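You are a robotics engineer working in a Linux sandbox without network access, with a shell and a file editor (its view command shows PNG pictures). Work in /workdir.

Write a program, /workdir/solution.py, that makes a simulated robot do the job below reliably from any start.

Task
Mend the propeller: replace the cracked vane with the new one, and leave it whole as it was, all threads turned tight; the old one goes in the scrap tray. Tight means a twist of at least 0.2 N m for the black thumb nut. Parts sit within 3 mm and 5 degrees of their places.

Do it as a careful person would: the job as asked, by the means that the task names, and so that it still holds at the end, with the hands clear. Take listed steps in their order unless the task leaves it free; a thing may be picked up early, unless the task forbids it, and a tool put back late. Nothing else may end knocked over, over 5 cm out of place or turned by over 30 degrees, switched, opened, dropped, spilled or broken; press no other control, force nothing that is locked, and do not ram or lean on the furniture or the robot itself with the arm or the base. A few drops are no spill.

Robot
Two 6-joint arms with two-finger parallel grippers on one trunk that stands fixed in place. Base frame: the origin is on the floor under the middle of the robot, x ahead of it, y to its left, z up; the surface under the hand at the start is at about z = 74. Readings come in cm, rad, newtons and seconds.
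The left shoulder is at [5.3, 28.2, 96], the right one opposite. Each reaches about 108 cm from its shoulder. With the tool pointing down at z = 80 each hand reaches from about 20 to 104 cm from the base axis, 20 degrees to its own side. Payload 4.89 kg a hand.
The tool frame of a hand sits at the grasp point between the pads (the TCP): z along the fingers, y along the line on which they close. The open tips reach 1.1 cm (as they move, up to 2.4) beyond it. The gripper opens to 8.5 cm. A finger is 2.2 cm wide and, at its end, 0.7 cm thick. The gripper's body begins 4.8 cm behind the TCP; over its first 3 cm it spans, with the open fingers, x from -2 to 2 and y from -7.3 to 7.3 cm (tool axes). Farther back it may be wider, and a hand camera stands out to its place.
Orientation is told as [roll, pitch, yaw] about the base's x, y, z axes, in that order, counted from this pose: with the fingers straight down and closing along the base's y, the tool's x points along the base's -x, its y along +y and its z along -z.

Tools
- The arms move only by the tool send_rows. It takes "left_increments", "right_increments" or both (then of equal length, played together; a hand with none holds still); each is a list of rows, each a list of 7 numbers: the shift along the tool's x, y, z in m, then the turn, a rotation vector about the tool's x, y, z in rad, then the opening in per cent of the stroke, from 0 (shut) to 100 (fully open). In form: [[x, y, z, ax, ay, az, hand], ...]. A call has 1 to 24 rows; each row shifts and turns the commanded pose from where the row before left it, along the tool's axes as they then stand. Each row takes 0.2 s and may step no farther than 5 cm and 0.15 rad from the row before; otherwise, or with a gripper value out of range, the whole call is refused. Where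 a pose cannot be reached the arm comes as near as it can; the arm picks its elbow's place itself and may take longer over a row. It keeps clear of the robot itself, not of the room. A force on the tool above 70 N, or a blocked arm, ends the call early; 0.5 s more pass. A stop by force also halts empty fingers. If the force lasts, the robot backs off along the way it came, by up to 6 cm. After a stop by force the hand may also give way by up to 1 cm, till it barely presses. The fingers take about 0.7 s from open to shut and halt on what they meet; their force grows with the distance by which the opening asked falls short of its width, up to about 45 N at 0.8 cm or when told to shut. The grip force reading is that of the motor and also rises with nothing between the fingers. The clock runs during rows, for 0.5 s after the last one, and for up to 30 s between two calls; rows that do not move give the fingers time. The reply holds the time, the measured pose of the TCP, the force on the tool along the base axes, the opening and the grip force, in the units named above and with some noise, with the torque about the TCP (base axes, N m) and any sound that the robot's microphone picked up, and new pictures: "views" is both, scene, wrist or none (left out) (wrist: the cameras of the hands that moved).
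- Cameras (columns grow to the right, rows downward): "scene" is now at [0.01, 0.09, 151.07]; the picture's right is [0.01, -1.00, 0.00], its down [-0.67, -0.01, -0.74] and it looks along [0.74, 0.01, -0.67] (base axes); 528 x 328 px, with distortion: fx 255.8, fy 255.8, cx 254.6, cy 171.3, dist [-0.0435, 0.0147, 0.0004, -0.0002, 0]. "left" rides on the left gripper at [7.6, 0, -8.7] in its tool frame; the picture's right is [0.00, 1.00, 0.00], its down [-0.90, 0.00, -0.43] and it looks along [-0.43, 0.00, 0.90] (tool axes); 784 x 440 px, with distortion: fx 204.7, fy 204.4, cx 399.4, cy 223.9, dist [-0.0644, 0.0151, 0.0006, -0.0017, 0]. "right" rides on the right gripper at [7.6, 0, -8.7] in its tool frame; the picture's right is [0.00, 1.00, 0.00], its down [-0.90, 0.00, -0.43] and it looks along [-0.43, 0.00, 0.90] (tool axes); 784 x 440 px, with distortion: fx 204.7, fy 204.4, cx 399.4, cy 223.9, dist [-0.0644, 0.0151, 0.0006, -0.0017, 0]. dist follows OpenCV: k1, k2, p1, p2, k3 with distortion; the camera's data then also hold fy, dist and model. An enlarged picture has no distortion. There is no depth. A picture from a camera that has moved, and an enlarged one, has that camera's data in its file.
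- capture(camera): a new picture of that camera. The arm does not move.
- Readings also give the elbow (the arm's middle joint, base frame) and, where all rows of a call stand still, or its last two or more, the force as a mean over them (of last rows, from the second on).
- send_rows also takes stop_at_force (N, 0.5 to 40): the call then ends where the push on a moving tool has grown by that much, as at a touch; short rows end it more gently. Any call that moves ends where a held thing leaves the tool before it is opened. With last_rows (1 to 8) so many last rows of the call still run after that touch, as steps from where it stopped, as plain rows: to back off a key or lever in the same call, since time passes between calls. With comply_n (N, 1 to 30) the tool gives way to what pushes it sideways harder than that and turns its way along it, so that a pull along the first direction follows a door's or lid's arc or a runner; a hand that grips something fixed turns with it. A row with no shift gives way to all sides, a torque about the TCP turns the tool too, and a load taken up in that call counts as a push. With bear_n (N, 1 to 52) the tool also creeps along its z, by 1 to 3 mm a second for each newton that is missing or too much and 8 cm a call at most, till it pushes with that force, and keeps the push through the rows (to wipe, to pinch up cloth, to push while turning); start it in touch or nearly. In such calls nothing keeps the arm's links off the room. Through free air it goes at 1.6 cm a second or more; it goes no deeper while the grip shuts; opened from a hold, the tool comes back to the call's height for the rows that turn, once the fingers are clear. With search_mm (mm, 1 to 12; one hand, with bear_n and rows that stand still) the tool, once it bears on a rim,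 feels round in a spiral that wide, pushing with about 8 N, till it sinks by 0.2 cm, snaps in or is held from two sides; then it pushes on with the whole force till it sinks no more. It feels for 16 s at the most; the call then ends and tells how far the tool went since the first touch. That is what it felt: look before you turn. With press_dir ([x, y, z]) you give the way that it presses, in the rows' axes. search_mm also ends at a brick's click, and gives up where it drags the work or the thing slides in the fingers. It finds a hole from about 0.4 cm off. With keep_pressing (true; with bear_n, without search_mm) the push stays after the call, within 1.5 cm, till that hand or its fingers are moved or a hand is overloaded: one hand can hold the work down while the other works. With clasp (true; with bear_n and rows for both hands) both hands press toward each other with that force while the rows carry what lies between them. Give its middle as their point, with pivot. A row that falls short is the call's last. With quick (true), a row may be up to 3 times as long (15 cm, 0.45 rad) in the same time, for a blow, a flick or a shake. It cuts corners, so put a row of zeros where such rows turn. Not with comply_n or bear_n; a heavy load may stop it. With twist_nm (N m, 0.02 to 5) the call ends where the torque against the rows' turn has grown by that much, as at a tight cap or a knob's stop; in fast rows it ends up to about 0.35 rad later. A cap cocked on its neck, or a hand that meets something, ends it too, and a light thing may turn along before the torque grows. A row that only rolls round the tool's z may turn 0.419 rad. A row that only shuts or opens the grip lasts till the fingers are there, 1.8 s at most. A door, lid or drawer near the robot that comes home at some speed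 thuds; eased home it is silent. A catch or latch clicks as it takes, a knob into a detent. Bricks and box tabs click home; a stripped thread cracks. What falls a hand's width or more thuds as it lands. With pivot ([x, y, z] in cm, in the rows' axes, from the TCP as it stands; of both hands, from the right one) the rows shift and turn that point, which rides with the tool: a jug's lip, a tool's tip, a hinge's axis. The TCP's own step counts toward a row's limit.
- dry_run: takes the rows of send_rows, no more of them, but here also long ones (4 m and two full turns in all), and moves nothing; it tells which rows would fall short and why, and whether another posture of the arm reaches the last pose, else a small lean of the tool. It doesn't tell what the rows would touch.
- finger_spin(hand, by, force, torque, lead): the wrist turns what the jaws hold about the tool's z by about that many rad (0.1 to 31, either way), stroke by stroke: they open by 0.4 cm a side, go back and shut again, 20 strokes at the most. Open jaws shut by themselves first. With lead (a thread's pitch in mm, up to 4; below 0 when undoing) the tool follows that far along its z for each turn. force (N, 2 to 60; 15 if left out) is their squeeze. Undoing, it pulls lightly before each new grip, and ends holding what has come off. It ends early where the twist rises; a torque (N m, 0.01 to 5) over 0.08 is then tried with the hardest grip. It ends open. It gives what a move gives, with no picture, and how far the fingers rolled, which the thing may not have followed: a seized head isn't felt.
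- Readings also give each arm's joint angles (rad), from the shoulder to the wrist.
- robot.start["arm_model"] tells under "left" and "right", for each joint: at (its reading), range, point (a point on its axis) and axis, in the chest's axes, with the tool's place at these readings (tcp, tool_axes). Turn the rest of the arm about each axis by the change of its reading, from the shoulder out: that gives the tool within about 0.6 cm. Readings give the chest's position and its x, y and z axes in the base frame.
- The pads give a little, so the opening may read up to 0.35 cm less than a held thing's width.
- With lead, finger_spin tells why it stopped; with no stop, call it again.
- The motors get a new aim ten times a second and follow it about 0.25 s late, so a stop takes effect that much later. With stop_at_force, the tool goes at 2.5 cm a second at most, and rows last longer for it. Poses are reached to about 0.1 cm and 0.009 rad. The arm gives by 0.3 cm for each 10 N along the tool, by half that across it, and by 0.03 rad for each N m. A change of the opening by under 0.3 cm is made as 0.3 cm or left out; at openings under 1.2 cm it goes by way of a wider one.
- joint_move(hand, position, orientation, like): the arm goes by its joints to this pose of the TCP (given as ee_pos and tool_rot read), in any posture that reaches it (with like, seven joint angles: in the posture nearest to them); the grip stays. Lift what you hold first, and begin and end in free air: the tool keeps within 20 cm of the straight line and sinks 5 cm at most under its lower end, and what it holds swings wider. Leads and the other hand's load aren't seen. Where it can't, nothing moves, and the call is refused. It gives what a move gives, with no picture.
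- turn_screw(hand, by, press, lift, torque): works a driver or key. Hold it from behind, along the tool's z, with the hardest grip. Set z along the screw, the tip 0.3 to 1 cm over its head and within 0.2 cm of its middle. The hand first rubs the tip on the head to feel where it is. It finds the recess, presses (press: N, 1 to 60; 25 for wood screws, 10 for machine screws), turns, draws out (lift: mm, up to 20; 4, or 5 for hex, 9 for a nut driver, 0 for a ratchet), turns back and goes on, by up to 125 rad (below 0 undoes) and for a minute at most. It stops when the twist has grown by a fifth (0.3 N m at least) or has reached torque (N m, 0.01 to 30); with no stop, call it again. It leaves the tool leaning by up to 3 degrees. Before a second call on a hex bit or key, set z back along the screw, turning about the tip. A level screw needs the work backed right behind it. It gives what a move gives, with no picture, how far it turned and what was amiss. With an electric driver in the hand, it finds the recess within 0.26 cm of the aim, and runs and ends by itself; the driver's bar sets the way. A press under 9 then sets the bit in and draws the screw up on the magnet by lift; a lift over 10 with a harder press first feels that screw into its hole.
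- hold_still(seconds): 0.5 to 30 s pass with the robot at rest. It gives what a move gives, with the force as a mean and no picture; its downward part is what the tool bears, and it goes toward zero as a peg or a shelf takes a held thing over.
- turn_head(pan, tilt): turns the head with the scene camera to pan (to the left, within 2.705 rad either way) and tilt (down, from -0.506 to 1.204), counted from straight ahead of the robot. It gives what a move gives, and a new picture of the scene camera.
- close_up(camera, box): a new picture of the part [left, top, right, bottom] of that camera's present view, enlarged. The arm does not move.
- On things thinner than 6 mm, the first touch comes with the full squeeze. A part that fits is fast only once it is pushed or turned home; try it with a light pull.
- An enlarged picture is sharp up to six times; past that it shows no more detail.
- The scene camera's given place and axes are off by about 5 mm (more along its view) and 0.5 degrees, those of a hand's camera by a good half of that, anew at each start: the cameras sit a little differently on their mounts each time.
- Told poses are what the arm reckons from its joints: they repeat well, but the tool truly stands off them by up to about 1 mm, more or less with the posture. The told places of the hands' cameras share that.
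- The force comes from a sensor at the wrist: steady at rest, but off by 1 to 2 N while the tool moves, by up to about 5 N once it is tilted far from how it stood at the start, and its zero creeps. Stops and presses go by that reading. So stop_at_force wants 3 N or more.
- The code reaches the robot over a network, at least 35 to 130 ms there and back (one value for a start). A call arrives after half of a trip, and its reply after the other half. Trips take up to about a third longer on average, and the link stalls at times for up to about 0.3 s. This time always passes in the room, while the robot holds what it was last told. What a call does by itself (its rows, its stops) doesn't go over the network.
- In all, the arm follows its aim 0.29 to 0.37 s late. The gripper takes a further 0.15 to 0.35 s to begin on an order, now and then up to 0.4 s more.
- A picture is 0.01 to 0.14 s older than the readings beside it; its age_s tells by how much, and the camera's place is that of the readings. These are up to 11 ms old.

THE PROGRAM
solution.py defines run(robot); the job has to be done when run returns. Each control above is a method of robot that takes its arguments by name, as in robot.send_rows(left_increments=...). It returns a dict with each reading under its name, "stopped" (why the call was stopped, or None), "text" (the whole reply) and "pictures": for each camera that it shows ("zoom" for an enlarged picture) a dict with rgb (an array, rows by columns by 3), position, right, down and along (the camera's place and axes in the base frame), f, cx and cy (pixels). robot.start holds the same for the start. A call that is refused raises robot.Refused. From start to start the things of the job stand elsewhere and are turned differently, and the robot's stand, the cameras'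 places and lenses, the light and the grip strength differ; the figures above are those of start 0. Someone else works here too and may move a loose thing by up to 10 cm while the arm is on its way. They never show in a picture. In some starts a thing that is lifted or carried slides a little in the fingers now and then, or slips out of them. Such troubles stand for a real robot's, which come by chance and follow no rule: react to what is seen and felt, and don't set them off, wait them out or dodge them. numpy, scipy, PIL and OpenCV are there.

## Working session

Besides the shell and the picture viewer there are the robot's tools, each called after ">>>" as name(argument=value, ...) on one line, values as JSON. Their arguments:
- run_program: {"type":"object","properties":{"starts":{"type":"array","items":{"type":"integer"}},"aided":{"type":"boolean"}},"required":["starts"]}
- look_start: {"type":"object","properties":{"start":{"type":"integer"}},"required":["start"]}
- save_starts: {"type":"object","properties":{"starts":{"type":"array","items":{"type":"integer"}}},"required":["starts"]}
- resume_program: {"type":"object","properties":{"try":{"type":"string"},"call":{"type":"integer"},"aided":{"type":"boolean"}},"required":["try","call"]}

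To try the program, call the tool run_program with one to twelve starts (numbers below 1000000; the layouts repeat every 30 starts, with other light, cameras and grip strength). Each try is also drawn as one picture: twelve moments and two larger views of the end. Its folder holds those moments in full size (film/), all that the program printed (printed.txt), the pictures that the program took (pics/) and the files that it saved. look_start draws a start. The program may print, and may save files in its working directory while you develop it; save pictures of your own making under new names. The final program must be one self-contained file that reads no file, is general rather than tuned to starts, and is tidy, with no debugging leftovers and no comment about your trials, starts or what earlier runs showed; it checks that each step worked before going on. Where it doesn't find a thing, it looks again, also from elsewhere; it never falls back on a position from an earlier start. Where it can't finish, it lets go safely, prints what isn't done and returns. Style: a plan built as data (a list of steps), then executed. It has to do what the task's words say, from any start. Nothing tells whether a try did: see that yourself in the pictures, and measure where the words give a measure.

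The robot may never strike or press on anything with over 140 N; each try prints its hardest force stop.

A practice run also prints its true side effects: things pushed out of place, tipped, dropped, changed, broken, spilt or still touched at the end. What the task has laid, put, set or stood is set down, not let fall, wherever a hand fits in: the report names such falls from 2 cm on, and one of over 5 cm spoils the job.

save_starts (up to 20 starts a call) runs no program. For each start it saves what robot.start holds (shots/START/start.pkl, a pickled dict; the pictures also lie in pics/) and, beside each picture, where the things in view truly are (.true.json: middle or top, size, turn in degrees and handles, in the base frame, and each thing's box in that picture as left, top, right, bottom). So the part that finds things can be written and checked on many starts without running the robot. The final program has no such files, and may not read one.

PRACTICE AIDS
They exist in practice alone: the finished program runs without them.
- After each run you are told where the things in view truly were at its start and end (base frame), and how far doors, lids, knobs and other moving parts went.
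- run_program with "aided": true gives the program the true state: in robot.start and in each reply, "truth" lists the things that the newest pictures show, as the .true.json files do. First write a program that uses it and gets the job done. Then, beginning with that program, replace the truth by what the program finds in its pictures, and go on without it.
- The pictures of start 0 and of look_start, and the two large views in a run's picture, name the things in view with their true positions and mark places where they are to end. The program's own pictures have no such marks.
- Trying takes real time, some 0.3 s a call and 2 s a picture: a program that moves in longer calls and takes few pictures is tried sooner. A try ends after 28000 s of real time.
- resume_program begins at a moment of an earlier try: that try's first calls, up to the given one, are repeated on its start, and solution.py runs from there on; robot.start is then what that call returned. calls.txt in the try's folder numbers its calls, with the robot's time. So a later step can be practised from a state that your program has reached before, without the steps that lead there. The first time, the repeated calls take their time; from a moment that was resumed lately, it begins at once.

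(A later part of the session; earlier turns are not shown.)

```bash
cd /workdir && cat src/d_things.py
```

```text
# ---------------------------------------------------------------------- things

LEVEL = (1.0, 1.0, 0, 0, 0, 0.1)
HOLDER_FLOOR = 0.76
BOSS_GRIP = 3.3                 # from the plate's underside up to the tool
COLOURS = {"yellow": "yellow", "blade": "yellow", "grey": "grey", None: "grey", "red": "red",
           "black": "black", "bore": "black", "hole": "black"}
ROUND = np.radians(np.arange(0, 360, 15))

# The tool comes to hold; in shutting to width, the fingers turn the thing as if the tool had come to square.
# drawback tells how much worse the grip is than the best of its kind.
Grip = namedtuple("Grip", "hold square width drawback")


class Thing:
    """Something on the bench: how it looks, and where it was last seen."""

    name, radius, middle, spread, width = "", 5.0, (0, 0, 0), LEVEL, 0.0
    yaws, map_scale, fringe, least_share = (0.0,), 3.0, 0.3, 0.55

    def __init__(self, frame=None):
        self.pose = frame

    @property
    def centre(self):
        return apply(self.pose, self.middle)

    def points(self):
        return np.concatenate([part.points for part in self.parts()])

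    def bodies(self):
        """The convex bodies that it is made of, where it now is: (points, colour)."""
        return [(apply(self.pose, part.points), COLOURS[part.ink]) for part in self.parts()]

    def refine(self, view):
        """The fitted pose, if the view shows the thing about where it is expected."""
        result = fit([view], self.parts(), self.pose, self.spread, view.reaches)
        return result.pose if result.share > self.least_share and result.count > 30 else None

    def spotted(self, frame):
        """Take a rough place from a map."""
        self.pose = frame


class Loose(Thing):
    """Something that the hands carry.  It is astray from being gone for until it is seen where it belongs."""

    astray, colour, steepest, resting = False, "", 0.0, np.eye(4)
    least_room, footprint, elbow_room, heaviest, plain_share = 0.05, 0.0, 0.5, 1.5, 0.45

    def dropped(self, frame):
        """Expect the thing on the bench under this pose."""
        self.pose = pose(*place(frame)[:2], BENCH, heading(frame)) @ self.resting

    def lies_flat(self):
        frame = self.pose @ inverse(self.resting)
        return tilt(frame) < 0.15 and abs(apply(frame, apply(self.resting, self.middle))[2]
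                                          - apply(self.resting, self.middle)[2] - BENCH) < 0.3

    def find(self, views, known, bench, distance):
        """The best fit near the last place, in any attitude, to what is new in the views; None if nothing is."""
        points = surface([part.points for part in self.parts() if COLOURS[part.ink] == self.colour], self.radius / 7)
        images = [novelty(view, self.colour, known, bench) for view in views]
        solids = [half_spaces(body) for body, _ in known if apart(body.mean(0), self.centre) < distance + 12]
        solids.append(np.array([[0, 0, 1, 0.2 - BENCH]]))
        guesses = guess_poses(views, images, points, self.centre, distance, self.steepest, solids)
        guesses, fits = [frame for score, frame in guesses if score > 0.02], self.fits_near(views, [self.pose])
        for _ in range(4):
            fits = [result for result in fits if not buried(apply(result.pose, points), solids)]
            if guesses and all(result.share < 0.85 for result in fits):
                close = [apart(apply(frame, self.middle), apply(guesses[0], self.middle)) < 2.5 for frame in guesses]
                fits += self.fits_near(views, list(itertools.compress(guesses, close)))
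                guesses = [frame for frame, used in zip(guesses, close) if not used]
        fits = [result for result in fits if result.share > 0.3 and not buried(apply(result.pose, points), solids)]
        return max(fits, key=lambda result: result.share, default=None)

    def claims(self):
        """The discs of bench, (middle, radius), that have to be free where it is parked."""
        return [(self.middle, self.footprint)]

    def rests(self, guess):
        """Poses close to the guess in which the thing would lie by itself."""
        return []

    def fit_lying(self, views, start, spread):
        """Fit the outline in all the views, with the spread told about its middle along the base's axes."""
        pivot = pose(*apply(start, self.middle))
        parts = moved([part for part in self.parts() if part.ink not in ("bore", "hole")], inverse(pivot) @ start)
        result = fit(views, parts, pivot, spread)
        return result._replace(pose=result.pose @ inverse(pivot) @ start)

    def fits_near(self, views, guesses):
        """Fits that start from the guesses; a resting pose is preferred to a leaning one."""
        fits = [self.fit_lying(views, start, (0.5, 0.5, 0.05, 0.02, 0.02, 0.3)) for start in self.rests(guesses[0])]
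        for start in guesses[:6] + [result.pose for result in sorted(fits, key=lambda result: -result.share)[:2]]:
            result = self.fit_lying(views, start, (0.5, 0.5, 0.5, 0.3, 0.3, 0.3))
            if apply(result.pose, self.points())[:, 2].min() > BENCH - 0.4:
                fits.append(result._replace(share=result.share - 0.08))
        return fits


class Propeller(Thing):
    """Its x runs along the vane that is to be changed."""

    name, radius, middle = "propeller", 7.5, (0, 0, HUB_TOP)
    yaws = np.radians(np.arange(0, 60, 4))

    def __init__(self):
        super().__init__()
        self.vanes, self.plate_on, self.clamped = set(range(6)), True, True
        self.first_stud, self.dragged = SIXTH / 2, False
        self.nut_rise = {k: 0.0 for k in range(3)}

    def seat(self):
        return pose(z=PLATE_SEAT + (0 if self.clamped else 0.07), yaw=self.first_stud)

    def stud(self, k, z=0.0):
        return pose(yaw=self.first_stud) @ stud_pose(k, z)

    def stud_place(self, k):
        return place(self.pose @ self.stud(k))

    def parts(self):
        parts = [part for k in self.vanes
                 for part in moved(vane_parts(1.5), slot_pose(k, not self.clamped))]
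        if self.plate_on:
            parts += moved(plate_parts(holes=False), self.seat())
        else:
            parts.append(Part(ring(HUB_RADIUS, HUB_TOP - 0.15), "grey", 0))
        for k in range(3):
            if k not in self.nut_rise:
                parts += moved([Part(cylinder(STUD_WIDTH / 2, HUB_TOP, STUD_TOP), None, 6)], self.stud(k))
            else:
                parts += moved(nut_parts(), self.stud(k, NUT_SEAT + self.nut_rise[k]))
        return parts

    def bodies(self):
        hub = cylinder(HUB_RADIUS, 0, PLATE_SEAT + PLATE_THICK if self.plate_on else HUB_TOP)
        return super().bodies() + [(apply(self.pose, hub), "grey")]

    def peaks(self):
        """What stands up from the hub: (place, radius, top)."""
        return [(self.centre, BOSS_WIDTH / 2, BENCH + PLATE_SEAT + BOSS_TOP)] + [
            (self.stud_place(k), NUT_WIDTH / 2, BENCH + NUT_SEAT + NUT_HEIGHT + self.nut_rise[k])
            if k in self.nut_rise else (self.stud_place(k), 0.35, BENCH + STUD_TOP) for k in range(3)]

    def patches(self):
        blade = vane_parts()[-1].points
        return [(apply(slot_pose(k), blade), "yellow") for k in range(6)] + [(ring(HUB_RADIUS, 0), "grey")]

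    def spotted(self, frame):
        sixths = 0 if self.pose is None else round(wrap(heading(self.pose) - heading(frame)) / SIXTH)
        self.pose = frame @ pose(yaw=sixths * SIXTH)


class Plate(Loose):
    name, radius, middle, width = "clamp plate", 6.5, (0, 0, PLATE_THICK), BOSS_WIDTH
    colour, steepest, footprint, heaviest = "grey", 0.9, 6.0, 3.5

    def parts(self):
        return plate_parts(holes=True)

    def points(self):
        return cylinder(HUB_RADIUS, 0, PLATE_THICK)

    def bodies(self):
        return super().bodies() + [(apply(self.pose, self.points()), "grey")]

    def rests(self, guess):
        """Level on the bench, on the hub or on the tops of the studs."""
        return [pose(*place(guess)[:2], BENCH + level) for level in (0, PLATE_SEAT + 0.07, STUD_TOP)]

    def grips(self):
        holds = [self.pose @ tool([0, 0, BOSS_GRIP], yaw, lean) for yaw in ROUND for lean in (0, -0.25, 0.25)]
        return [Grip(hold, hold, BOSS_WIDTH, 3 * tilt(inverse(self.pose) @ hold @ FINGERS_DOWN)) for hold in holds]

    def patches(self):
        return [(ring(HUB_RADIUS, 0), "grey")]

    def refine(self, view):
        disc = fit([view], plate_parts(holes=False), self.pose, (1, 1, 0, 0, 0, 0), (0.8, 0.4, 0.2))
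        if disc.share < 0.55:
            return None
        angles = np.radians(np.arange(360))
        circle = view.project(apply(disc.pose, ring(STUD_CIRCLE, PLATE_THICK, 360)))[None]
        darkness = view.sample(view.ink("hole"), circle)[0]
        spots = gaussian_filter1d(darkness, 2.5, mode="wrap") - gaussian_filter1d(darkness, 10, mode="wrap")
        spots *= cv2.erode(view.sample(view.clear, circle), np.ones((1, 15), np.uint8))[0]
        start = disc.pose @ pose(yaw=angles[spots.reshape(3, 120).sum(0).argmax()])
        result = fit([view], self.parts(), start, LEVEL, (0.25, 0.12))
        return result.pose if result.share > 0.55 else None


class Nut(Loose):
    name, radius, middle, spread, width = "thumb nut", 3.5, (0, 0, 1.4), (1, 1, 0, 0, 0, 0), NUT_WIDTH
    map_scale, least_share = 5.0, 0.7
    colour, steepest, footprint, elbow_room, plain_share = "black", math.pi, 3.8, 2.2, 0.6

    def parts(self):
        return nut_parts()

    def rests(self, guess):
        """On either end or on its side, on the bench or on top of the propeller."""
        middle, poses = apply(guess, self.middle), []
        on_end = [pose(), pose(pitch=math.pi)]
        for attitude in on_end + [pose(yaw=yaw, pitch=pitch) for yaw in ROUND[::3] for pitch in (1.27, math.pi / 2)]:
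            centred = attitude @ pose(*-np.array(self.middle))
            low = apply(centred, self.points())[:, 2].min()
            levels = np.array([0, HUB_TOP, NUT_SEAT, NUT_SEAT + THREAD_LENGTH]) + BENCH - low
            poses.append(pose(*middle[:2], levels[abs(levels - middle[2]).argmin()]) @ centred)
        return poses

    def grips(self):
        """Across whichever end is up, or, if it lies on its side, across the head or from end to end."""
        axis = self.pose[:3, 2]
        along, leans = bearing((0, 0), axis), (-0.5, -0.25, 0, 0.3, 0.6)
        if axis[2] < -0.8:
            ways = [(0.75, NUT_FOOT, yaw, 0.0, (0.0,)) for yaw in ROUND]
        elif axis[2] > 0.96:
            ways = [(1.8, NUT_WIDTH, yaw, 0.0, (0.6, 0.25)) for yaw in ROUND]
        else:
            ways = [(1.8, NUT_WIDTH, along + turn, askew, (0.6, 0.3))
                    for turn in (0, math.pi) for askew in (0, -0.3, 0.3)]
            ways += [(NUT_HEIGHT / 2, NUT_HEIGHT, along + turn, askew, (0.6, 0.2, -0.2))
                     for turn in (-math.pi / 2, math.pi / 2) for askew in (0, -0.25, 0.25) if abs(axis[2]) < 0.4]
        grips = []
        for (level, width, yaw, askew, depths), lean, aside in itertools.product(ways, leans, (0, -0.65, 0.65)):
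            for depth in depths:
                hold, square = (tool(apply(self.pose, [0, 0, level]), yaw + turn, lean)
                                @ pose(x=aside, z=depth - finger_length(width)) for turn in (askew, 0))
                grips.append(Grip(hold, square, width, 3 * abs(askew) + abs(aside) + 2 * (depths[0] - depth)))
        return grips

    def patches(self):
        return [(ring(1.2, 0), "black")]


class Vane(Loose):
    radius, middle, width = 6.0, (4.0, 0, 0.8), NECK_WIDTH
    yaws = np.radians(np.arange(0, 360, 6))
    colour, steepest, least_room, footprint, resting = "yellow", 1.7, -0.25, 7.0, LYING

    def __init__(self, name):
        super().__init__()
        self.name, self.socketed = name, True

    def parts(self):
        return vane_parts(1.5 if self.socketed else 0.0)

    def patches(self):
        return [(part.points, "yellow") for part in vane_parts()]

    def rests(self, guess):
        return [pose(*place(guess)[:2], BENCH, heading(guess)) @ LYING]

    def claims(self):
        return [((1.5, 0, 0), 3.2), ((6, 0, 0), 3.2), ((10, 0, 0), 3.9)]

    def grips(self):
        """By the neck, leaning either way, or by the root's flat faces if it lies on its edge."""
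        ways = [(pinch(pose()), NECK_WIDTH, 0.0)]
        ways += [(tool([1.45 - 0.7 * math.tan(lean), 0, 0.9], 0, lean) @ pose(x=-1.1, z=-2.47), NECK_WIDTH + 0.15, 0.5)
                 for lean in (0, -0.25, -0.5)]
        ways += [(tool([3.35, 0, 1.0], 0, lean) @ pose(x=1.1, z=-2.47), NECK_WIDTH + 0.1, 0.5) for lean in (0.2, 0.6)]
        ways += [(pose(2.2, 0, ROOT_HEIGHT / 2, roll=side * math.pi / 2) @ tool([0, 0, 0], 0, lean) @ pose(z=-2.0),
                  ROOT_HEIGHT, 0.5) for side in (-1, 1) for lean in (-0.3, 0, 0.3)]
        grips, neck = [], pose(z=1.2)
        for (local, width, drawback), askew, turn in itertools.product(ways, (0, -0.2, 0.2, -0.4, 0.4), (0, math.pi)):
            hold, square = (self.pose @ neck @ pose(roll=roll) @ inverse(neck) @ local @ pose(yaw=turn)
                            for roll in (askew, 0))
            grips.append(Grip(hold, square, width, drawback + 4 * abs(askew)))
        return grips

    def refine(self, view):
        level = pose(*place(self.pose), heading(self.pose))
        attitude = inverse(level) @ self.pose
        result = fit([view], moved(self.parts(), attitude), level, LEVEL, view.reaches)
        return result.pose @ attitude if result.share > 0.55 and result.count > 30 else None

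    def spotted(self, frame):
        if self.socketed and self.pose is not None and apart(place(frame), place(self.pose)) > 3:
            self.socketed, self.astray = False, True
        self.pose = frame @ (pose(z=HOLDER_FLOOR) @ SAGGING if self.socketed else LYING)

    def dropped(self, frame):
        self.socketed = False
        super().dropped(frame)


class Tray(Thing):
    name, radius, middle = "scrap tray", 13.0, (0, 0, TRAY_RIM / 2)
    yaws, map_scale, fringe = np.radians(np.arange(0, 180, 6)), 2.0, 1.5

    def parts(self):
        return tray_parts()

    def patches(self):
        return [(tray_parts()[0].points, "red")]

    def bodies(self):
        x, y = TRAY_LENGTH / 2, TRAY_WIDTH / 2
        walls = [box((-x, x), (side * y, side * (y - 0.8)), (0, TRAY_RIM)) for side in (-1, 1)]
        walls += [box((side * x, side * (x - 0.8)), (-y, y), (0, TRAY_RIM)) for side in (-1, 1)]
        return [(apply(self.pose, body), "red") for body in walls + [box((-x, x), (-y, y), (0, TRAY_FLOOR))]]

    def refine(self, view):
        result = fit([view], self.parts(), self.pose, self.spread, (2.0, 1.0, 0.5))
        return result.pose if result.share > 0.55 and result.count > 20 else None

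    def distance(self, points):
        """How far these points lie outside the tray in the plan view; negative inside it."""
        beyond = abs(apply(inverse(self.pose), points)[..., :2]) - [TRAY_LENGTH / 2, TRAY_WIDTH / 2]
        return np.linalg.norm(np.maximum(beyond, 0), axis=-1) + np.minimum(beyond.max(-1), 0)
```

```bash
cd /workdir && sed -n 1,480p src/e_job.py
```

```text
# ------------------------------------------------------------------------- job

HOVER = BENCH + 9.2             # the fingertips clear everything on the propeller
OVER_STUDS = BENCH + STUD_TOP + 0.35
NUT_GRIP = NUT_HEIGHT + 1.62    # from the nut's foot up to the tool, the fingertips staying above the boss
NUT_GAP, BOSS_GAP, NECK_GAP, BLADE_GAP, FINGER_PLAY = 3.4, 3.9, 1.8, 7.0, 0.8
STROKE = 5.8
STROKE_RISE = THREAD_PITCH * STROKE / (2 * math.pi)
STEADY_LEAN = -0.56
NUTS = range(3)
TIGHT, LEAST_TIGHT = 0.33, 0.25     # N m, both well over the 0.2 that is asked


def bench_map(views):
    return Plan(views, (80, 0), (35, 75), BENCH, 2.0)


class Job:
    def __init__(self, robot):
        self.body = Body(robot)
        self.arms = (self.body.right, self.body.left)
        self.propeller, self.tray = Propeller(), Tray()
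        self.new_vane, self.old_vane = Vane("new vane"), Vane("cracked vane")
        self.plate, self.loose_nuts = Plate(), []
        self.worker = self.helper = self.home = self.holder = self.bench = self.steadied = None
        self.scrapped, self.rounds, self.vain_holds = False, 0, []

    # .................................................................. finding

    def spot(self, thing, views, near, distance, ground="green or blue"):
        """Look for the thing on a map made of the views; tell whether it is there."""
        if thing is not self.propeller and thing.pose is not None:
            for view in views:
                view.screen([grown(points, 0.5) for points, colour in self.surroundings(thing)
                             if colour not in ("red", "blue")])
        plan = Plan(views, near, np.minimum(distance + 17, (40, 80)), BENCH + thing.middle[2] * 0.8, thing.map_scale)
        allowed = plan.within(near, distance) & (plan.within(self.arms[0].shoulder, 108)
                                                 | plan.within(self.arms[1].shoulder, 108))
        if thing is self.new_vane and thing.socketed and self.propeller.pose is not None:
            plan.hide(plan.within(self.propeller.centre, PROPELLER_RADIUS + 1.5))
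        score, frame = plan.match(thing.patches(), thing.yaws, allowed, ground, thing.fringe)
        if score > 0.4:
            thing.spotted(frame)
        return score > 0.4

    def overview(self, arm, point, side=0.0):
        """A pose from which the camera looks down on the point and all around it."""
        outward = bearing(arm.shoulder, point)
        distance = min(apart(arm.shoulder, point) - 5, 88)
        where = apply(pose(*arm.shoulder[:2], BENCH + 22, outward), [distance, side, 0])
        return tool(where, outward, -0.3)

    def search(self, arm, thing):
        """Find a thing that is not where it was, from here and then from elsewhere."""
        near = thing.centre
        if self.spot(thing, [arm.view()], near, 14):
            return
        for side, distance in ((0, 16), (-12, 25), (12, 35)):
            arm.lift(HOVER)
            arm.move(self.overview(arm, near, side))
            if self.spot(thing, [arm.view()], near, distance):
                return
        raise Trouble(f"the {thing.name} is nowhere to be seen")

    def sight(self, arm, thing):
        """Measure the thing from where the arm stands; tell whether it was about where expected."""
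        frame = thing.refine(arm.look(thing.centre, thing.radius))
        if frame is not None:
            thing.pose = frame
        return frame is not None

    def approach(self, arm, thing, hover, gap=None):
        """Go to hover() and measure the thing from there, following it if it has been moved."""
        first = thing.pose
        self.make_way(arm)
        arm.asked_gap = gap or arm.asked_gap
        for _ in range(5):
            self.carry(arm, hover())
            if not self.sight(arm, thing):
                self.search(arm, thing)
            elif arm.miss(hover()) < 1.5:
                if thing is self.propeller and apart(place(first), place(thing.pose)) > 2.5:
                    self.home = thing.pose @ inverse(first) @ self.home
                return
        raise Trouble(f"the {thing.name} could not be measured")

    def survey(self):
        start = self.body.robot.start["pictures"]
        views = [View(start[arm.side], screens=self.body.screens()) for arm in self.arms]
        missing = [self.propeller, self.tray, self.new_vane]
        for ahead, aside in ((80, 20), (88, 38), (72, 15)):
            for arm in self.arms:
                arm.move(tool([ahead, math.copysign(aside, arm.shoulder[1]), BENCH + 27], 0, -0.1))
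            views += [arm.view() for arm in self.arms]
            missing = [thing for thing in missing if not self.spot(thing, views, (85, 0), 65)]
            if not missing:
                break
            views = views[-2:]
        if missing:
            raise Trouble("not found: " + ", ".join(thing.name for thing in missing))
        for thing in (self.tray, self.new_vane):
            frame = thing.refine(max(views, key=lambda view: view.sharpness(thing.centre)))
            thing.pose = thing.pose if frame is None else frame
        self.holder = pose(*place(self.new_vane.pose)[:2], BENCH, heading(self.new_vane.pose))
        self.bench = bench = bench_map(views)
        bench.colour["open"] = (closed(bench.colour["green"], 3) | bench.within(self.new_vane.centre, 11)
                                | bench.within(self.propeller.centre, PROPELLER_RADIUS + 4))
        self.worker = min(self.arms, key=lambda arm: apart(arm.shoulder, self.propeller.centre))
        self.helper = self.body.other(self.worker)

    def retire(self, arm):
        """Take an empty hand up and out of the other's way."""
        side = math.copysign(1, arm.shoulder[1])
        aside = arm.upright([56, side * max(52.0, side * self.propeller.centre[1] + 38)], BENCH + 24)
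        if arm.miss(aside) > 5:
            arm.lift(HOVER + 3)
            arm.move(aside)

    def make_way(self, arm):
        if self.steadied is None:
            self.retire(self.body.other(arm))

    def crack_shares(self, arm):
        shares = [None] * 6
        for side in (0, -10, 10):
            if None in shares:
                arm.move(self.overview(arm, self.propeller.centre, side))
            for k in range(6):
                if shares[k] is None:
                    vane = self.propeller.pose @ slot_pose(k)
                    shares[k] = crack_share(arm.look(apply(vane, [8, 0, 1]), 6), vane)
        if None in shares:
            raise Trouble("not every blade could be seen")
        return np.array(shares)

    def study_propeller(self):
        """Tell which way the nuts stand and which vane is cracked."""
        arm, propeller = self.worker, self.propeller
        self.make_way(arm)
        arm.move(self.overview(arm, propeller.centre))
        view, trials = arm.look(propeller.centre, 11), []
        for propeller.first_stud in (SIXTH / 2, -SIXTH / 2):
            result = fit([view], propeller.parts(), propeller.pose, LEVEL, (1.2, 0.6, 0.3))
            trials.append((result.share, propeller.first_stud, result.pose))
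        share, propeller.first_stud, frame = max(trials, key=lambda trial: trial[0])
        if share < 0.6:
            self.search(arm, propeller)
            raise Trouble("the propeller does not look as expected")
        propeller.pose = frame
        shares = self.crack_shares(arm)
        cracked = int(shares.argmax())
        if shares[cracked] < max(0.004, 3 * np.sort(shares)[-2]):
            raise Trouble("no single vane stands out as cracked")
        propeller.pose = self.home = frame @ pose(yaw=cracked * SIXTH)
        propeller.first_stud -= cracked * SIXTH

    def calibrate(self, role):
        """Learn how a hand's camera truly sits by viewing the propeller from several sides."""
        arm, propeller = getattr(self, role), self.propeller

        def vantage(turn, higher=0.0):
            short = max(0.0, apart(arm.shoulder, propeller.centre) - 88)
            point = apply(pose(*propeller.centre, bearing(propeller.centre, arm.shoulder)), [short, 0, 0])
            return arm.upright(point, HOVER + higher + 0.3 * short, turn)

        self.approach(arm, propeller, lambda: vantage(-1.7), FULL_GAP)
        views = []
        for turn, higher in ((-1.7, 0), (0, 4), (1.7, 0)):
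            arm.move(vantage(turn, higher))
            views.append(arm.look(propeller.centre, propeller.radius))
        reaches = (1.8, 1.2, 0.7, 0.35, 0.18, 0.1)
        result = fit(views, propeller.parts(), propeller.pose, LEVEL, reaches, calibrate=True)
        if result.share < 0.6:
            raise Trouble(f"the views of the {arm.side} camera do not agree")
        arm.correction, propeller.pose = result.correction, result.pose

    # ................................................................. carrying

    def room_on_bench(self, arm):
        """A layer of the bench's map that tells how far each place is from anything but what the arm holds."""
        plan, now = self.bench, bench_map([arm.view()])
        others = [(self.propeller.centre, PROPELLER_RADIUS + 1)]
        others += [(apply(thing.pose, middle), radius - 1.0) for thing in self.loose_things()
                   if thing is not arm.cargo for middle, radius in thing.claims()]
        bare = plan.depth(closed(plan.colour["green"] & (now.colour["green"] | ~now.seen), 3))
        return np.min([bare, self.tray.distance(plan.points)] + [plan.distance(at) - size for at, size in others], 0)

    def free_spots(self, arm, room):
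        """Places for what the arm holds; first those that are roomy, near, far from the edge and have a clear way."""
        plan, radius, start = self.bench, arm.cargo.footprint, place(at_height(arm.pose, BENCH))
        inland, reach = plan.depth(closed(plan.colour["green"], 71)), plan.distance(arm.shoulder)
        way = start + np.linspace(0.3, 1, 12)[:, None, None, None] * (plan.points - start)
        beside = np.minimum(self.tray.distance(way), np.linalg.norm(way - apply(self.holder, [5, 0, 0]), axis=-1) - 6)
        cost = plan.distance(start) + 6 * np.maximum(0, radius + 2.5 - room) + 3 * np.maximum(0, 13 - inland)
        cost += np.maximum(0, reach - 84) + 15 * self.near_helper(plan.points) + 20 * (beside.min(0) < 0.3 * radius)
        cost[(room < min(size for _, size in arm.cargo.claims())) | (reach > 98)] = np.inf
        while np.isfinite(cost.min()):
            spot = plan.points[np.unravel_index(cost.argmin(), cost.shape)].copy()
            cost[plan.within(spot, 2)] = np.inf
            yield spot

    def headroom(self, points):
        """How far the points have to rise to clear whatever may stand under them."""
        shadow = cv2.convexHull(points[:, :2].astype(np.float32))
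        tops = [top for at, radius, top in self.propeller.peaks()
                if cv2.pointPolygonTest(shadow, (float(at[0]), float(at[1])), True) > -radius - 1.0]
        return max([BENCH + TRAY_RIM] + tops) + 0.35 - points[:, 2].min()

    def carry(self, arm, goal):
        """Take the hand to the goal; what it holds is kept as low as the things in between allow."""
        if arm.cargo is None or apart(place(arm.pose), place(goal)) + 6 * abs(wrap(tool_yaw(goal) - arm.yaw)) < 1.5:
            arm.move(goal, step=1.5 if arm.cargo else 4.0)
            return
        points = np.r_[apply(arm.held, arm.cargo.points()), hand_bodies(arm.gap)[1], hand_bodies(arm.gap)[4]]
        arm.lift(arm.pose[2, 3] + self.headroom(apply(arm.pose, points)), step=0.4)
        poses = arm.path([goal], 1.5)
        heights = np.array([frame[2, 3] + self.headroom(apply(frame, points)) for frame in poses])
        heights[[0, -1]] = np.maximum(heights[[0, -1]], [poses[0][2, 3], goal[2, 3]])
        index = np.arange(len(poses))
        heights = np.max(heights - 0.7 * np.maximum(abs(index[:, None] - index) - 1, 0), axis=1)
        arm.travel(poses[:1] + [at_height(frame, z) for frame, z in zip(poses, heights)])
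        if arm.miss(goal) > 0.2:
            arm.move(goal, step=1.0)

    def set_down(self, arm, frame):
        """Lower what is held until it rests at about this pose, and let go."""
        thing, target = arm.cargo, arm.carrying(frame)
        self.carry(arm, raised(target, 0.8))
        if not arm.feel(raised(target, -0.8)):
            raise Trouble(f"nothing was felt under the {thing.name}")
        thing.dropped(arm.cargo_pose)
        arm.open(arm.gap + 1.5)
        arm.lift(HOVER)

    def taker(self, thing):
        """The arm that has to bring the thing to its place."""
        if isinstance(thing, Vane):
            goal = self.tray.centre if thing is self.old_vane else place(self.holder)
            return min(self.arms, key=lambda arm: apart(arm.shoulder, goal))
        return self.worker

    def within_reach(self, thing, frame):
        """Whether the thing's taker gets at it if it lies flat under this pose."""
        arm, flat = self.taker(thing), pose(*place(frame)[:2], BENCH, heading(frame))
        hold = pinch(flat @ LYING) if isinstance(thing, Vane) else arm.upright(place(flat), BENCH + 4)
        return arm.reaches(hold, raised(hold, 10), spare=0.3)

    def park(self, arm):
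        """Set what is held down on a free part of the bench, as nearly upright as the hand allows."""
        thing, taker, room = arm.cargo, self.taker(arm.cargo), self.room_on_bench(arm)
        for spot in self.free_spots(arm, room):
            if not taker.reaches(taker.upright(spot, HOVER + 8)):
                continue
            swing = arm.azimuth(spot) - arm.azimuth(place(arm.pose))
            for turn in sorted(wrap(ROUND), key=abs):
                frame = pose(yaw=arm.yaw + swing + turn) @ levelled(arm.held) @ arm.held
                points = apply(frame, thing.points())
                frame = pose(*(spot - [*(points.min(0) + points.max(0))[:2] / 2, points[:, 2].min()])) @ frame
                hold = arm.carrying(frame)
                if (all(self.bench.at(room, apply(frame, middle)) > size - 0.3 for middle, size in thing.claims())
                        and arm.reaches(hold, raised(hold, 6), spare=0.15) and self.within_reach(thing, frame)):
                    if self.near_helper(spot):
                        self.unsteady()
                    return self.set_down(arm, frame)
        raise Trouble("there is no free place on the bench")

    # ............................................................ things astray

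    def loose_things(self):
        plate = [] if self.propeller.plate_on else [self.plate]
        old_vane = [] if self.old_vane.socketed else [self.old_vane]
        new_vane = [] if self.scrapped and 0 in self.propeller.vanes else [self.new_vane]
        return plate + old_vane + new_vane + self.loose_nuts

    def surroundings(self, thing):
        """Everything else on the bench, as (points of a convex body, colour)."""
        others = [self.propeller, self.tray] + [other for other in self.loose_things() if not other.astray]
        holder = apply(self.holder, box((-1.0, 2.4), (-3.0, 3.0), (0, 2.2)))
        return [body for other in others if other is not thing for body in other.bodies()] + [(holder, "blue")]

    def obstacles(self, thing):
        near = [points for points, _ in self.surroundings(thing) if apart(points.mean(0), thing.centre) < 26]
        return surface(near + [box((0, 1), (0, 1), (0, 1))], 0.25)

    def views_round(self, arm, point, radius):
        """Slanting views of a point from three sides, not the same ones each time."""
        views, sweep = [], math.copysign((1.9, 1.6, 2.3)[self.rounds % 3], wrap(arm.yaw - arm.azimuth(point)))
        self.rounds += 1
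        arm.lift(HOVER + 2)
        for turn in (sweep, 0, -sweep):
            frame = tool([point[0], point[1], BENCH + 2], arm.azimuth(point) + turn, -0.2) @ pose(z=-9)
            arm.move(arm.drawn_in(frame), gap=FULL_GAP)
            views.append(arm.look(point, radius))
        return views

    def make_out(self, arm, thing, radius, distance):
        """Look at the thing's last place from three sides; tell how much of its outline was found near there."""
        views = self.views_round(arm, thing.centre, radius)
        if apart(thing.centre, self.propeller.centre) < PROPELLER_RADIUS + radius:
            self.sight(arm, self.propeller)
        result = thing.find(views, self.surroundings(thing), self.bench, distance)
        if result is None:
            return 0.0
        thing.pose = result.pose
        return result.share

    def locate(self, arm, thing):
        """Measure where and how a thing lies that may have fallen, tipped or been moved; tell whether it is plain."""
        self.make_way(arm)
        if not self.make_out(arm, thing, 14, 12):
            self.search(arm, thing)
        share = self.make_out(arm, thing, thing.radius + 1.5, 2.5)
        if not share:
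            self.search(arm, thing)
            share = self.make_out(arm, thing, thing.radius + 1.5, 2.5)
        if not share:
            raise Trouble(f"how the {thing.name} lies could not be made out")
        return share > thing.plain_share

    def in_tray(self, vane):
        points = apply(vane.pose, vane.points())
        return self.tray.distance(points).max() < 0.5 and points[:, 2].max() < BENCH + TRAY_RIM + 1.5

    def lies_ready(self, thing):
        """Whether the thing lies flat, with room around it, where its taker gets at it."""
        outline = apply(thing.pose, surface([part.points for part in thing.parts()], 0.5))
        room = cKDTree(self.obstacles(thing)[:, :2]).query(outline[:, :2])[0].min()
        return thing.lies_flat() and room > thing.elbow_room and self.within_reach(thing, thing.pose)

    def best_grip(self, arm, thing, obstacles):
        """The (grip, room) with much room for the fingers that sets the thing most nearly upright."""
        options, obstacles = [], obstacles[np.linalg.norm(obstacles - thing.centre, axis=1) < thing.radius + 9]
        for grip in thing.grips():
            hold, held = grip.hold, inverse(grip.square) @ thing.pose
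            if np.allclose(levelled(inverse(hold))[2], hold[2] * [1, 1, 1, 0], atol=0.01):
                room = min(0.6, clearance(hold, grip.width + FINGER_PLAY, obstacles))
                cost = 3 * tilt(levelled(held) @ held) + tilt(hold @ FINGERS_DOWN) + grip.drawback - 3 * room
                cost += 0.1 * abs(wrap(tool_yaw(hold) - arm.yaw)) + 50 * max(0.0, thing.least_room - room) ** 0.5
                cost += 4 * sum(np.allclose(hold, tried, atol=0.4) for tried in self.vain_holds)
                options.append((cost, grip, room))
        for _, grip, room in sorted(options, key=lambda option: option[0]):
            if room > thing.least_room - 0.4 and arm.reaches(grip.hold, grip.hold @ pose(z=-4), raised(grip.hold, 8)):
                return grip, room
        return None, -math.inf

    def slip_out(self, arm, obstacles):
        """Draw what is held out from under whatever reaches over it."""
        points = apply(arm.cargo_pose, arm.cargo.points())
        shadow = Delaunay(points[:, :2])
        over = obstacles[(shadow.find_simplex(obstacles[:, :2]) >= 0) & (obstacles[:, 2] > BENCH + 0.3)]
        if len(over) and points[:, 2].mean() < BENCH + 1.6:
            away = pose(yaw=bearing(over.mean(0), points.mean(0)))[:3, 0]
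            pull = next(pull for pull in np.arange(0.5, 15, 0.5)
                        if np.all(shadow.find_simplex((over - pull * away)[:, :2]) < 0))
            arm.move(pose(*(pull + 0.3) * away + 0.08 * UP) @ arm.pose, step=0.3)

    def try_weight(self, arm, empty, height):
        """Lift what is held; put it back and let go if more than its own weight comes with it."""
        thing, low = arm.cargo, arm.pose
        arm.move(raised(low, height), step=0.3)
        if arm.load() - empty > thing.heaviest:
            arm.feel(low, step=0.2)
            arm.open(arm.gap + 0.9)
            raise Trouble(f"the {thing.name} does not come free")

    def uncover(self, thing):
        """Slide the propeller a little way off a thing that lies against it or partly under it; tell whether it was."""
        propeller, options = self.propeller, []
        if apply(thing.pose, thing.points())[:, 2].min() > BENCH + 1.0:
            return False
        body = surface([points for points, _ in propeller.bodies()], 0.5)
        others = [thing, self.tray] + [other for other in self.loose_things() if not other.astray]
        others = cKDTree(surface([points for other in others for points, _ in other.bodies()], 0.4))
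        least = min(others.query(body)[0].min(), 0.4) - 0.15
        for length, yaw in itertools.product((0.0, 1.8, 2.6, 3.4), ROUND):
            shift = length * pose(yaw=yaw)[:3, 0]
            goal = propeller.centre + shift
            if length == 0 or (apart(goal, place(self.home)) < 4.5 and apart(goal, self.worker.shoulder) < 91
                               and min(others.query(body + share * shift)[0].min() for share in (0.3, 0.6, 1)) > least):
                room = np.hypot(*(body + shift - thing.centre)[:, :2].T).min()
                options.append((min(room, thing.footprint) - 0.15 * length, shift))
        shift = max(options, key=lambda option: option[0])[1]
        if shift.any():
            propeller.dragged = True
            self.drag(shift)
        return shift.any()

    def rescue(self, arm, thing):
        """Pick a thing up as it lies and park it."""
        obstacles = self.obstacles(thing)
        grip, room = self.best_grip(arm, thing, obstacles)
        if room < thing.least_room:
            arm, (grip, room) = max(((able, self.best_grip(able, thing, obstacles)) for able in self.arms),
                                    key=lambda choice: choice[1][1])
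        if room < thing.least_room and self.uncover(thing):
            return
        if grip is None:
            raise Trouble(f"the {thing.name} cannot be gripped where it lies")
        hold, width = grip.hold, grip.width
        self.vain_holds.append(hold)
        self.make_way(arm)
        arm.move(at_height(hold @ pose(z=-4), max(HOVER + 2, hold[2, 3] + 4)), gap=width + FINGER_PLAY)
        arm.move(hold @ pose(z=-4), hold @ pose(z=-2.2), step=1.0)
        arm.settle(hold @ pose(z=-2.2), 0.08)
        empty = arm.load()
        if arm.feel(hold, force=3.0) and arm.miss(hold) > 0.3:
            raise Trouble(f"the fingers met something on their way to the {thing.name}")
        arm.grip(width)
        thing.pose = hold @ inverse(grip.square) @ thing.pose
        arm.take(thing)
        self.slip_out(arm, obstacles)
        self.try_weight(arm, empty, 0.6)
        self.vain_holds.clear()
        arm.move(raised(arm.pose, 1.5), step=0.3)
        self.park(arm)

    def gather(self):
        """See to it that everything astray lies ready to be picked up again."""
        for thing in self.loose_things():
            for _ in range(6):
                if not thing.astray:
                    break
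                self.unsteady()
                arm = self.taker(thing)
                if not arm.reaches(arm.upright(thing.centre, HOVER + 4)):
                    arm = min(self.arms, key=lambda able: apart(able.shoulder, thing.centre))
                plain = self.locate(arm, thing)
                if thing is self.old_vane and self.in_tray(thing):
                    self.scrapped, thing.astray = True, False
                elif not plain:
                    self.uncover(thing)
                elif self.lies_ready(thing):
                    thing.dropped(thing.pose)
                    thing.astray = False
                else:
                    self.rescue(arm, thing)
            if thing.astray:
                raise Trouble(f"the {thing.name} could not be laid ready")

    # ................................................................ steadying

    def radial_turn(self, k):
        """The turn of the working hand over stud k at which the fingers close along the plate's rim."""
        stud = self.propeller.stud_place(k)
        return wrap(2 * (bearing(self.propeller.centre, stud) - self.worker.azimuth(stud))) / 2

    def drag(self, shift, turn=0.0):
        """Slide the propeller over the bench by the stud, or its nut, that goes ahead."""
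        arm, propeller = self.worker, self.propeller
        self.unsteady()
        studs = [k for k in NUTS if arm.reaches(*(arm.upright(propeller.stud_place(k) + way, HOVER + 1.0)
                                                  for way in (0, shift)))]
        if not studs:
            raise Trouble("the propeller is out of reach")
        k = max(studs, key=lambda k: propeller.stud_place(k) @ shift)
        arm.lift(HOVER + 2)
        self.over_stud(k, self.radial_turn(k))
        rise = propeller.nut_rise.get(k)
        top = STUD_TOP if rise is None else NUT_SEAT + rise + NUT_HEIGHT
        hold = arm.upright(propeller.stud_place(k), BENCH + top + NUT_GRIP - NUT_HEIGHT, self.radial_turn(k))
        if arm.feel(hold, force=6, step=0.4):
            raise Trouble(f"a finger came down on something at stud {k + 1}")
        arm.grip(STUD_WIDTH if rise is None else NUT_WIDTH, slack=0.4)
        self.slide_hub(pose(*shift) @ propeller.pose @ pose(yaw=0.0 if rise is None else turn))
        arm.open(NUT_GAP)
        arm.lift(HOVER)
        self.over_stud(k, self.radial_turn(k))

    def draw_nearer(self):
        """Slide the propeller toward the working arm if a nut lies at the end of its reach."""
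        arm, propeller = self.worker, self.propeller
        for _ in range(4):
            studs = [propeller.stud_place(k) for k in NUTS]
            if all(arm.reaches(arm.upright(stud, HOVER + 1.0)) for stud in studs):
                return
            pull = max(apart(arm.shoulder, stud) for stud in studs) - 89.8
            shift = pull * pose(yaw=bearing(propeller.centre, arm.shoulder))[:3, 0]
            self.drag(shift)
```

```bash
cd /workdir && sed -n 480,780p src/e_job.py
```

```text
            self.drag(shift)
            self.home = pose(*shift) @ self.home
        raise Trouble("the far nut stays out of reach")

    def bring_home(self):
        """Slide the propeller back if the work has shifted it."""
        for _ in range(4):
            shift = place(self.home) - place(self.propeller.pose)
            turn = wrap(heading(self.home) - heading(self.propeller.pose))
            if np.linalg.norm(shift) < 1.3 and (abs(turn) < 0.25 or len(self.propeller.nut_rise) < 3):
                return
            self.drag(shift, turn)
        raise Trouble("the propeller could not be slid back")

    def steady(self):
        """Put the helping hand's fingers astride a blade, so that the propeller cannot spin."""
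        arm, propeller = self.helper, self.propeller
        self.unsteady()
        choices = []
        for k in range(6):
            line = propeller.pose @ pose(yaw=k * SIXTH)
            height = finger_length(BLADE_GAP) * math.cos(STEADY_LEAN) - 1.1 * math.sin(STEADY_LEAN)
            hold = tool(apply(line, [13.3, 0, height]), heading(line) + math.pi, STEADY_LEAN)
            turn = wrap(heading(line) - bearing(propeller.centre, arm.shoulder))
            cost = abs(turn + math.copysign(0.2, arm.shoulder[1])) + 0.5 * (k == 0)
            under = apply(line, [[13.3, -4, 0], [13.3, 4, 0], [24, 0, 0], [27, 0, 0]])
            cost += 1.0 * (self.tray.distance(under).min() < 3.5)
            cost += 0.5 * any(apart(nut.centre, point) < 4 for nut in self.loose_nuts for point in under)
            if abs(turn) < 1.4 and arm.reaches(hold, raised(hold, 7)):
                choices.append((cost, line, hold))
        if not choices:
            raise Trouble("the helping hand reaches no blade")
        _, line, hold = min(choices, key=lambda choice: choice[0])
        arm.move(raised(hold, 9), raised(hold, 4.5), gap=BLADE_GAP)
        arm.settle(raised(hold, 4.5), 0.12)
        arm.feel(raised(hold, -0.3), step=0.2)
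        self.steadied = line
        if arm.pose[2, 3] > hold[2, 3] + 0.4:
            self.unsteady()
            self.over_stud(0, 0.0)
            raise Trouble("the helping hand did not get astride the blade")

    def near_helper(self, points):
        """Whether the working hand would, at these places, meet or cross the arm that holds a blade."""
        if self.steadied is None:
            return False
        line = apply(inverse(self.steadied), points)
        across = (points[..., 1] - self.steadied[1, 3]) * np.sign(self.helper.shoulder[1])
        return (np.hypot(np.minimum(line[..., 0] - 13, 0), line[..., 1]) < 21) | (across > 0)

    def unsteady(self):
        if self.steadied is not None:
            worker, hub = self.worker, self.propeller.centre
            if self.near_helper(place(worker.pose)) and apart(place(worker.pose), hub) > 8:
                self.carry(worker, worker.drawn_in(worker.upright(hub, HOVER + 1)))
            self.helper.lift(BENCH + 11, step=1.0)
            self.steadied = None
            self.retire(self.helper)

    def keep_steady(self):
        """Renew the helping hand's hold if the propeller is no longer in it."""
        if self.steadied is not None:
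            blades = [apply(self.propeller.pose @ pose(yaw=k * SIXTH), [13.3, 0, 0]) for k in range(6)]
            if min(apart(blade, apply(self.steadied, [13.3, 0, 0])) for blade in blades) < 2.0:
                return False
        self.steady()
        return True

    # ..................................................................... nuts

    def nut_hold(self, k, turn):
        propeller = self.propeller
        foot = BENCH + NUT_SEAT + max(0.0, propeller.nut_rise[k])
        return self.worker.upright(propeller.stud_place(k), foot + NUT_GRIP, turn)

    def over_stud(self, k, turn):
        arm, propeller = self.worker, self.propeller
        self.approach(arm, propeller, lambda: arm.upright(propeller.stud_place(k), HOVER, turn), NUT_GAP)

    def measure_nut(self, k):
        """How far nut k stands above its seat; None if there is no nut on that stud."""
        propeller = self.propeller
        seat = propeller.pose @ propeller.stud(k, NUT_SEAT)
        view = self.worker.look(apply(seat, [0, 0, 1.5]), 3.0)
        expected = raised(seat, propeller.nut_rise.get(k, THREAD_LENGTH))
        result = fit([view], nut_parts(), expected, (0.03, 0.03, 1, 0, 0, 0))
        return result.pose[2, 3] - seat[2, 3] if result.share > 0.55 else None

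    def take_hold_of_nut(self, k, turn):
        """Bring the open fingers down round nut k, the propeller being held."""
        self.over_stud(k, turn)
        if self.keep_steady():
            self.over_stud(k, turn)
        rise = self.measure_nut(k)
        if rise is None:
            raise Trouble(f"there is no nut on stud {k + 1}")
        self.propeller.nut_rise[k] = rise
        hold = self.nut_hold(k, turn)
        self.worker.settle(raised(hold, 1.5), 0.08)
        if self.worker.feel(hold, force=6, step=0.4):
            raise Trouble("a finger came down on the nut")
        self.worker.settle(hold, 0.08, tries=3)

    def stroke(self, direction, rise, **options):
        arm = self.worker
        stopped = arm.roll(direction * min(STROKE, arm.room_to_roll(direction)), 0.0, rise, **options)
        if abs(arm.gap - NUT_WIDTH) > 0.3:
            raise Trouble("the nut is not between the fingers")
        return stopped

    def wind_back(self, k, direction):
        arm = self.worker
        rise = self.nut_hold(k, 0.0)[2, 3] - arm.pose[2, 3]
        arm.roll(-direction * arm.room_to_roll(-direction), NUT_GAP, float(np.clip(rise, -0.25, 0.25)))

    def take_off_nut(self, k):
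        arm, propeller = self.worker, self.propeller
        if k not in propeller.nut_rise:
            return
        self.take_hold_of_nut(k, -STROKE / 2)
        empty = arm.load()
        for _ in range(14):
            self.stroke(-1, 0.4 * STROKE_RISE)
            propeller.nut_rise[k] += STROKE_RISE
            if propeller.nut_rise[k] > THREAD_LENGTH + 0.02:
                propeller.nut_rise[k] = THREAD_LENGTH
                low = arm.pose
                arm.move(raised(low, 0.45), step=0.15)
                if arm.load() - empty < 1.5:
                    break
                arm.move(low, step=0.15)
            self.wind_back(k, -1)
        else:
            raise Trouble(f"nut {k + 1} does not come off its thread")
        del propeller.nut_rise[k]
        propeller.clamped = bool(propeller.nut_rise)
        nut = Nut(pose(*place(raised(arm.pose, -NUT_GRIP)), arm.yaw))
        self.loose_nuts.append(nut)
        arm.take(nut)
        self.park(arm)
        self.approach(arm, nut, lambda: arm.upright(nut.centre, HOVER, 2.0))
        nut.astray = False

    def pick_nut(self, nut, turn):
        arm, nut.astray = self.worker, True
        if self.near_helper(nut.centre):
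            self.unsteady()
        self.approach(arm, nut, lambda: arm.upright(nut.centre, HOVER - 1.5, turn), NUT_GAP + 0.4)
        hold = arm.upright(nut.centre, BENCH + NUT_GRIP - 0.15, turn)
        arm.move(raised(hold, 1.5))
        arm.settle(raised(hold, 1.5), 0.06)
        if arm.feel(hold, force=6, step=0.4):
            raise Trouble("a finger came down on the nut")
        arm.grip(NUT_WIDTH)
        nut.pose = pose(*place(arm.pose)[:2], BENCH, arm.yaw)
        arm.take(nut)

    def gauge_nut(self):
        """See how the held nut sits in the fingers."""
        arm, middle = self.worker, pose(z=1.8)
        view = arm.look(apply(arm.cargo_pose, [0, 0, 1.2]), 2.5, at_cargo=True)
        result = fit([view], moved(nut_parts(), inverse(middle)), arm.cargo_pose @ middle,
                     (0.3, 0.02, 0.15, 0.005, 0.04, 0), (0.6, 0.3, 0.12))
        if result.share < 0.55:
            raise Trouble("the nut does not sit in the fingers as it should")
        arm.held = inverse(arm.pose) @ result.pose @ inverse(middle)

    def work_in(self, arm, target, slack, search):
        """Lower a held part over the studs to the target, feeling round for them if it meets their tops."""
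        arm.feel(raised(target, -0.1), step=0.12)
        for _ in range(2):
            if arm.pose[2, 3] > target[2, 3] + slack:
                arm.send([STILL] * 3, bear_n=6, search_mm=search)
        return arm.pose[2, 3] < target[2, 3] + slack

    def put_on_nut(self, k):
        arm, propeller = self.worker, self.propeller
        if k in propeller.nut_rise:
            return
        nut = min(self.loose_nuts, key=lambda loose: apart(loose.centre, propeller.centre))
        stud = propeller.stud_place(k)
        turn = float(np.clip(wrap(bearing(propeller.centre, stud) - arm.azimuth(stud)), -2.4, 2.4))

        def over(z):
            return arm.carrying(pose(*propeller.stud_place(k)[:2], z, arm.azimuth(stud) + turn))

        self.pick_nut(nut, turn)
        self.approach(arm, propeller, lambda: over(OVER_STUDS + 0.1))
        self.gauge_nut()
        arm.settle(over(OVER_STUDS), 0.05)
        if not self.work_in(arm, over(BENCH + NUT_SEAT + THREAD_LENGTH), 0.35, 4):
            raise Trouble(f"the nut did not go onto stud {k + 1}")
        nut.pose = arm.cargo_pose
        arm.open(NUT_GAP)
        arm.lift(HOVER)
        self.sight(arm, propeller)
        rise = self.measure_nut(k)
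        if rise is None or rise > THREAD_LENGTH + 0.4:
            raise Trouble(f"the nut does not sit on stud {k + 1}")
        self.loose_nuts.remove(nut)
        propeller.nut_rise[k] = THREAD_LENGTH

    def run_down_nut(self, k):
        """Spin nut k down until it meets the plate."""
        propeller = self.propeller
        for _ in range(3):
            self.take_hold_of_nut(k, STROKE / 2)
            for _ in range(math.ceil(propeller.nut_rise[k] / STROKE_RISE) + 2):
                stopped = self.stroke(1, -STROKE_RISE, twist_nm=0.12)
                propeller.nut_rise[k] = max(0.0, propeller.nut_rise[k] - STROKE_RISE)
                if stopped:
                    break
                self.wind_back(k, 1)
            self.worker.open(NUT_GAP)
            self.worker.lift(HOVER)
            propeller.clamped = True
            self.sight(self.worker, propeller)
            rise = self.measure_nut(k)
            if stopped and rise is not None and rise < 0.2:
                return
        raise Trouble(f"nut {k + 1} does not run down to the plate")

    def tighten_nut(self, k):
        """Turn nut k in small steps until the wrist feels the twist that is wanted."""
        arm = self.worker
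        self.take_hold_of_nut(k, 2.4)
        zero = []
        for _ in range(3):
            self.body.call("hold_still", seconds=0.5)
            zero.append(arm.reading("ft_torque")[2])
        arm.grip(NUT_WIDTH)
        twists = [0.0]
        while arm.room_to_roll(1) > 0.4:
            arm.roll(0.3 if twists[-1] < 0.17 and len(twists) > 1 else 0.14, 0.0, pace=0.07)
            twists.append(float(arm.reading("ft_torque")[2] - np.mean(zero)))
            slipping = len(twists) > 8 and np.median(twists[-8:]) > LEAST_TIGHT
            if min(twists[-2:]) > TIGHT - 0.04 and twists[-1] > TIGHT or slipping:
                break
        arm.open(NUT_GAP)
        arm.lift(HOVER)
        if np.median(twists[-3:]) < LEAST_TIGHT and min(twists[-2:]) < LEAST_TIGHT:
            raise Trouble(f"nut {k + 1} is not tight yet")
        print(f"nut {k + 1} took {max(twists):.2f} N m")

    # .................................................................... plate

    def boss_hold(self, plate, above=0.0):
        """The tool pose on the boss with two holes in sight and the last joint nearest its middle."""
        arm, centre = self.worker, place(plate)
        turn = min((wrap(heading(plate @ stud_pose(k)) - arm.azimuth(centre)) for k in range(3)), key=abs)
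        return arm.upright(centre, centre[2] + BOSS_GRIP + above, turn)

    def take_boss(self, plate):
        arm = self.worker
        hold = self.boss_hold(plate)
        arm.move(raised(hold, 1.8))
        arm.settle(raised(hold, 1.8), 0.07)
        if arm.feel(hold, force=6, step=0.4):
            raise Trouble("a finger came down on the boss")
        arm.grip(BOSS_WIDTH)

    def turn_for_vane(self):
        """The least turn of the propeller that lets the hands at the slot; if it can be, one that reaches the tray."""
        for wanted in ([arm for arm in self.arms if self.rest_in_tray(arm, 0.0)[1] is not None], self.arms):
            for turn in sorted(np.radians(np.arange(-60, 61, 2)), key=abs):
                slots = [self.propeller.pose @ pose(yaw=turn + play) @ slot_pose(0, True) for play in (-0.06, 0, 0.06)]
                able = [arm for arm in self.arms if all(map(arm.can_pinch, slots))]
                if self.body.right in able and any(arm in able for arm in wanted):
                    return turn
        raise Trouble("the vane's slot is out of reach")

    def slide_hub(self, goal):
        """Slide the propeller, of which the working hand has hold, to another pose on the bench."""
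        arm = self.worker
        arm.move(goal @ inverse(self.propeller.pose) @ arm.pose, step=0.4)
        self.propeller.pose = goal

    def take_off_plate(self):
        arm, propeller = self.worker, self.propeller
        if not propeller.plate_on:
            return
        self.approach(arm, propeller, lambda: at_height(self.boss_hold(propeller.pose @ propeller.seat()), HOVER),
                      BOSS_GAP)
        turn = self.turn_for_vane()
        empty = arm.load()
        self.take_boss(propeller.pose @ propeller.seat())
        if turn:
            self.slide_hub(propeller.pose @ pose(yaw=turn))
            arm.roll(math.copysign(0.015, turn), 0.0)
        self.plate.pose = propeller.pose @ propeller.seat()
        arm.take(self.plate)
        propeller.plate_on = False
        self.try_weight(arm, empty, OVER_STUDS + BOSS_GRIP - arm.pose[2, 3])
        self.park(arm)
        self.approach(arm, self.plate, lambda: at_height(self.boss_hold(self.plate.pose), HOVER))
        self.plate.astray = False

    def put_on_plate(self):
        arm, propeller, plate = self.worker, self.propeller, self.plate
        if propeller.plate_on:
            return
```

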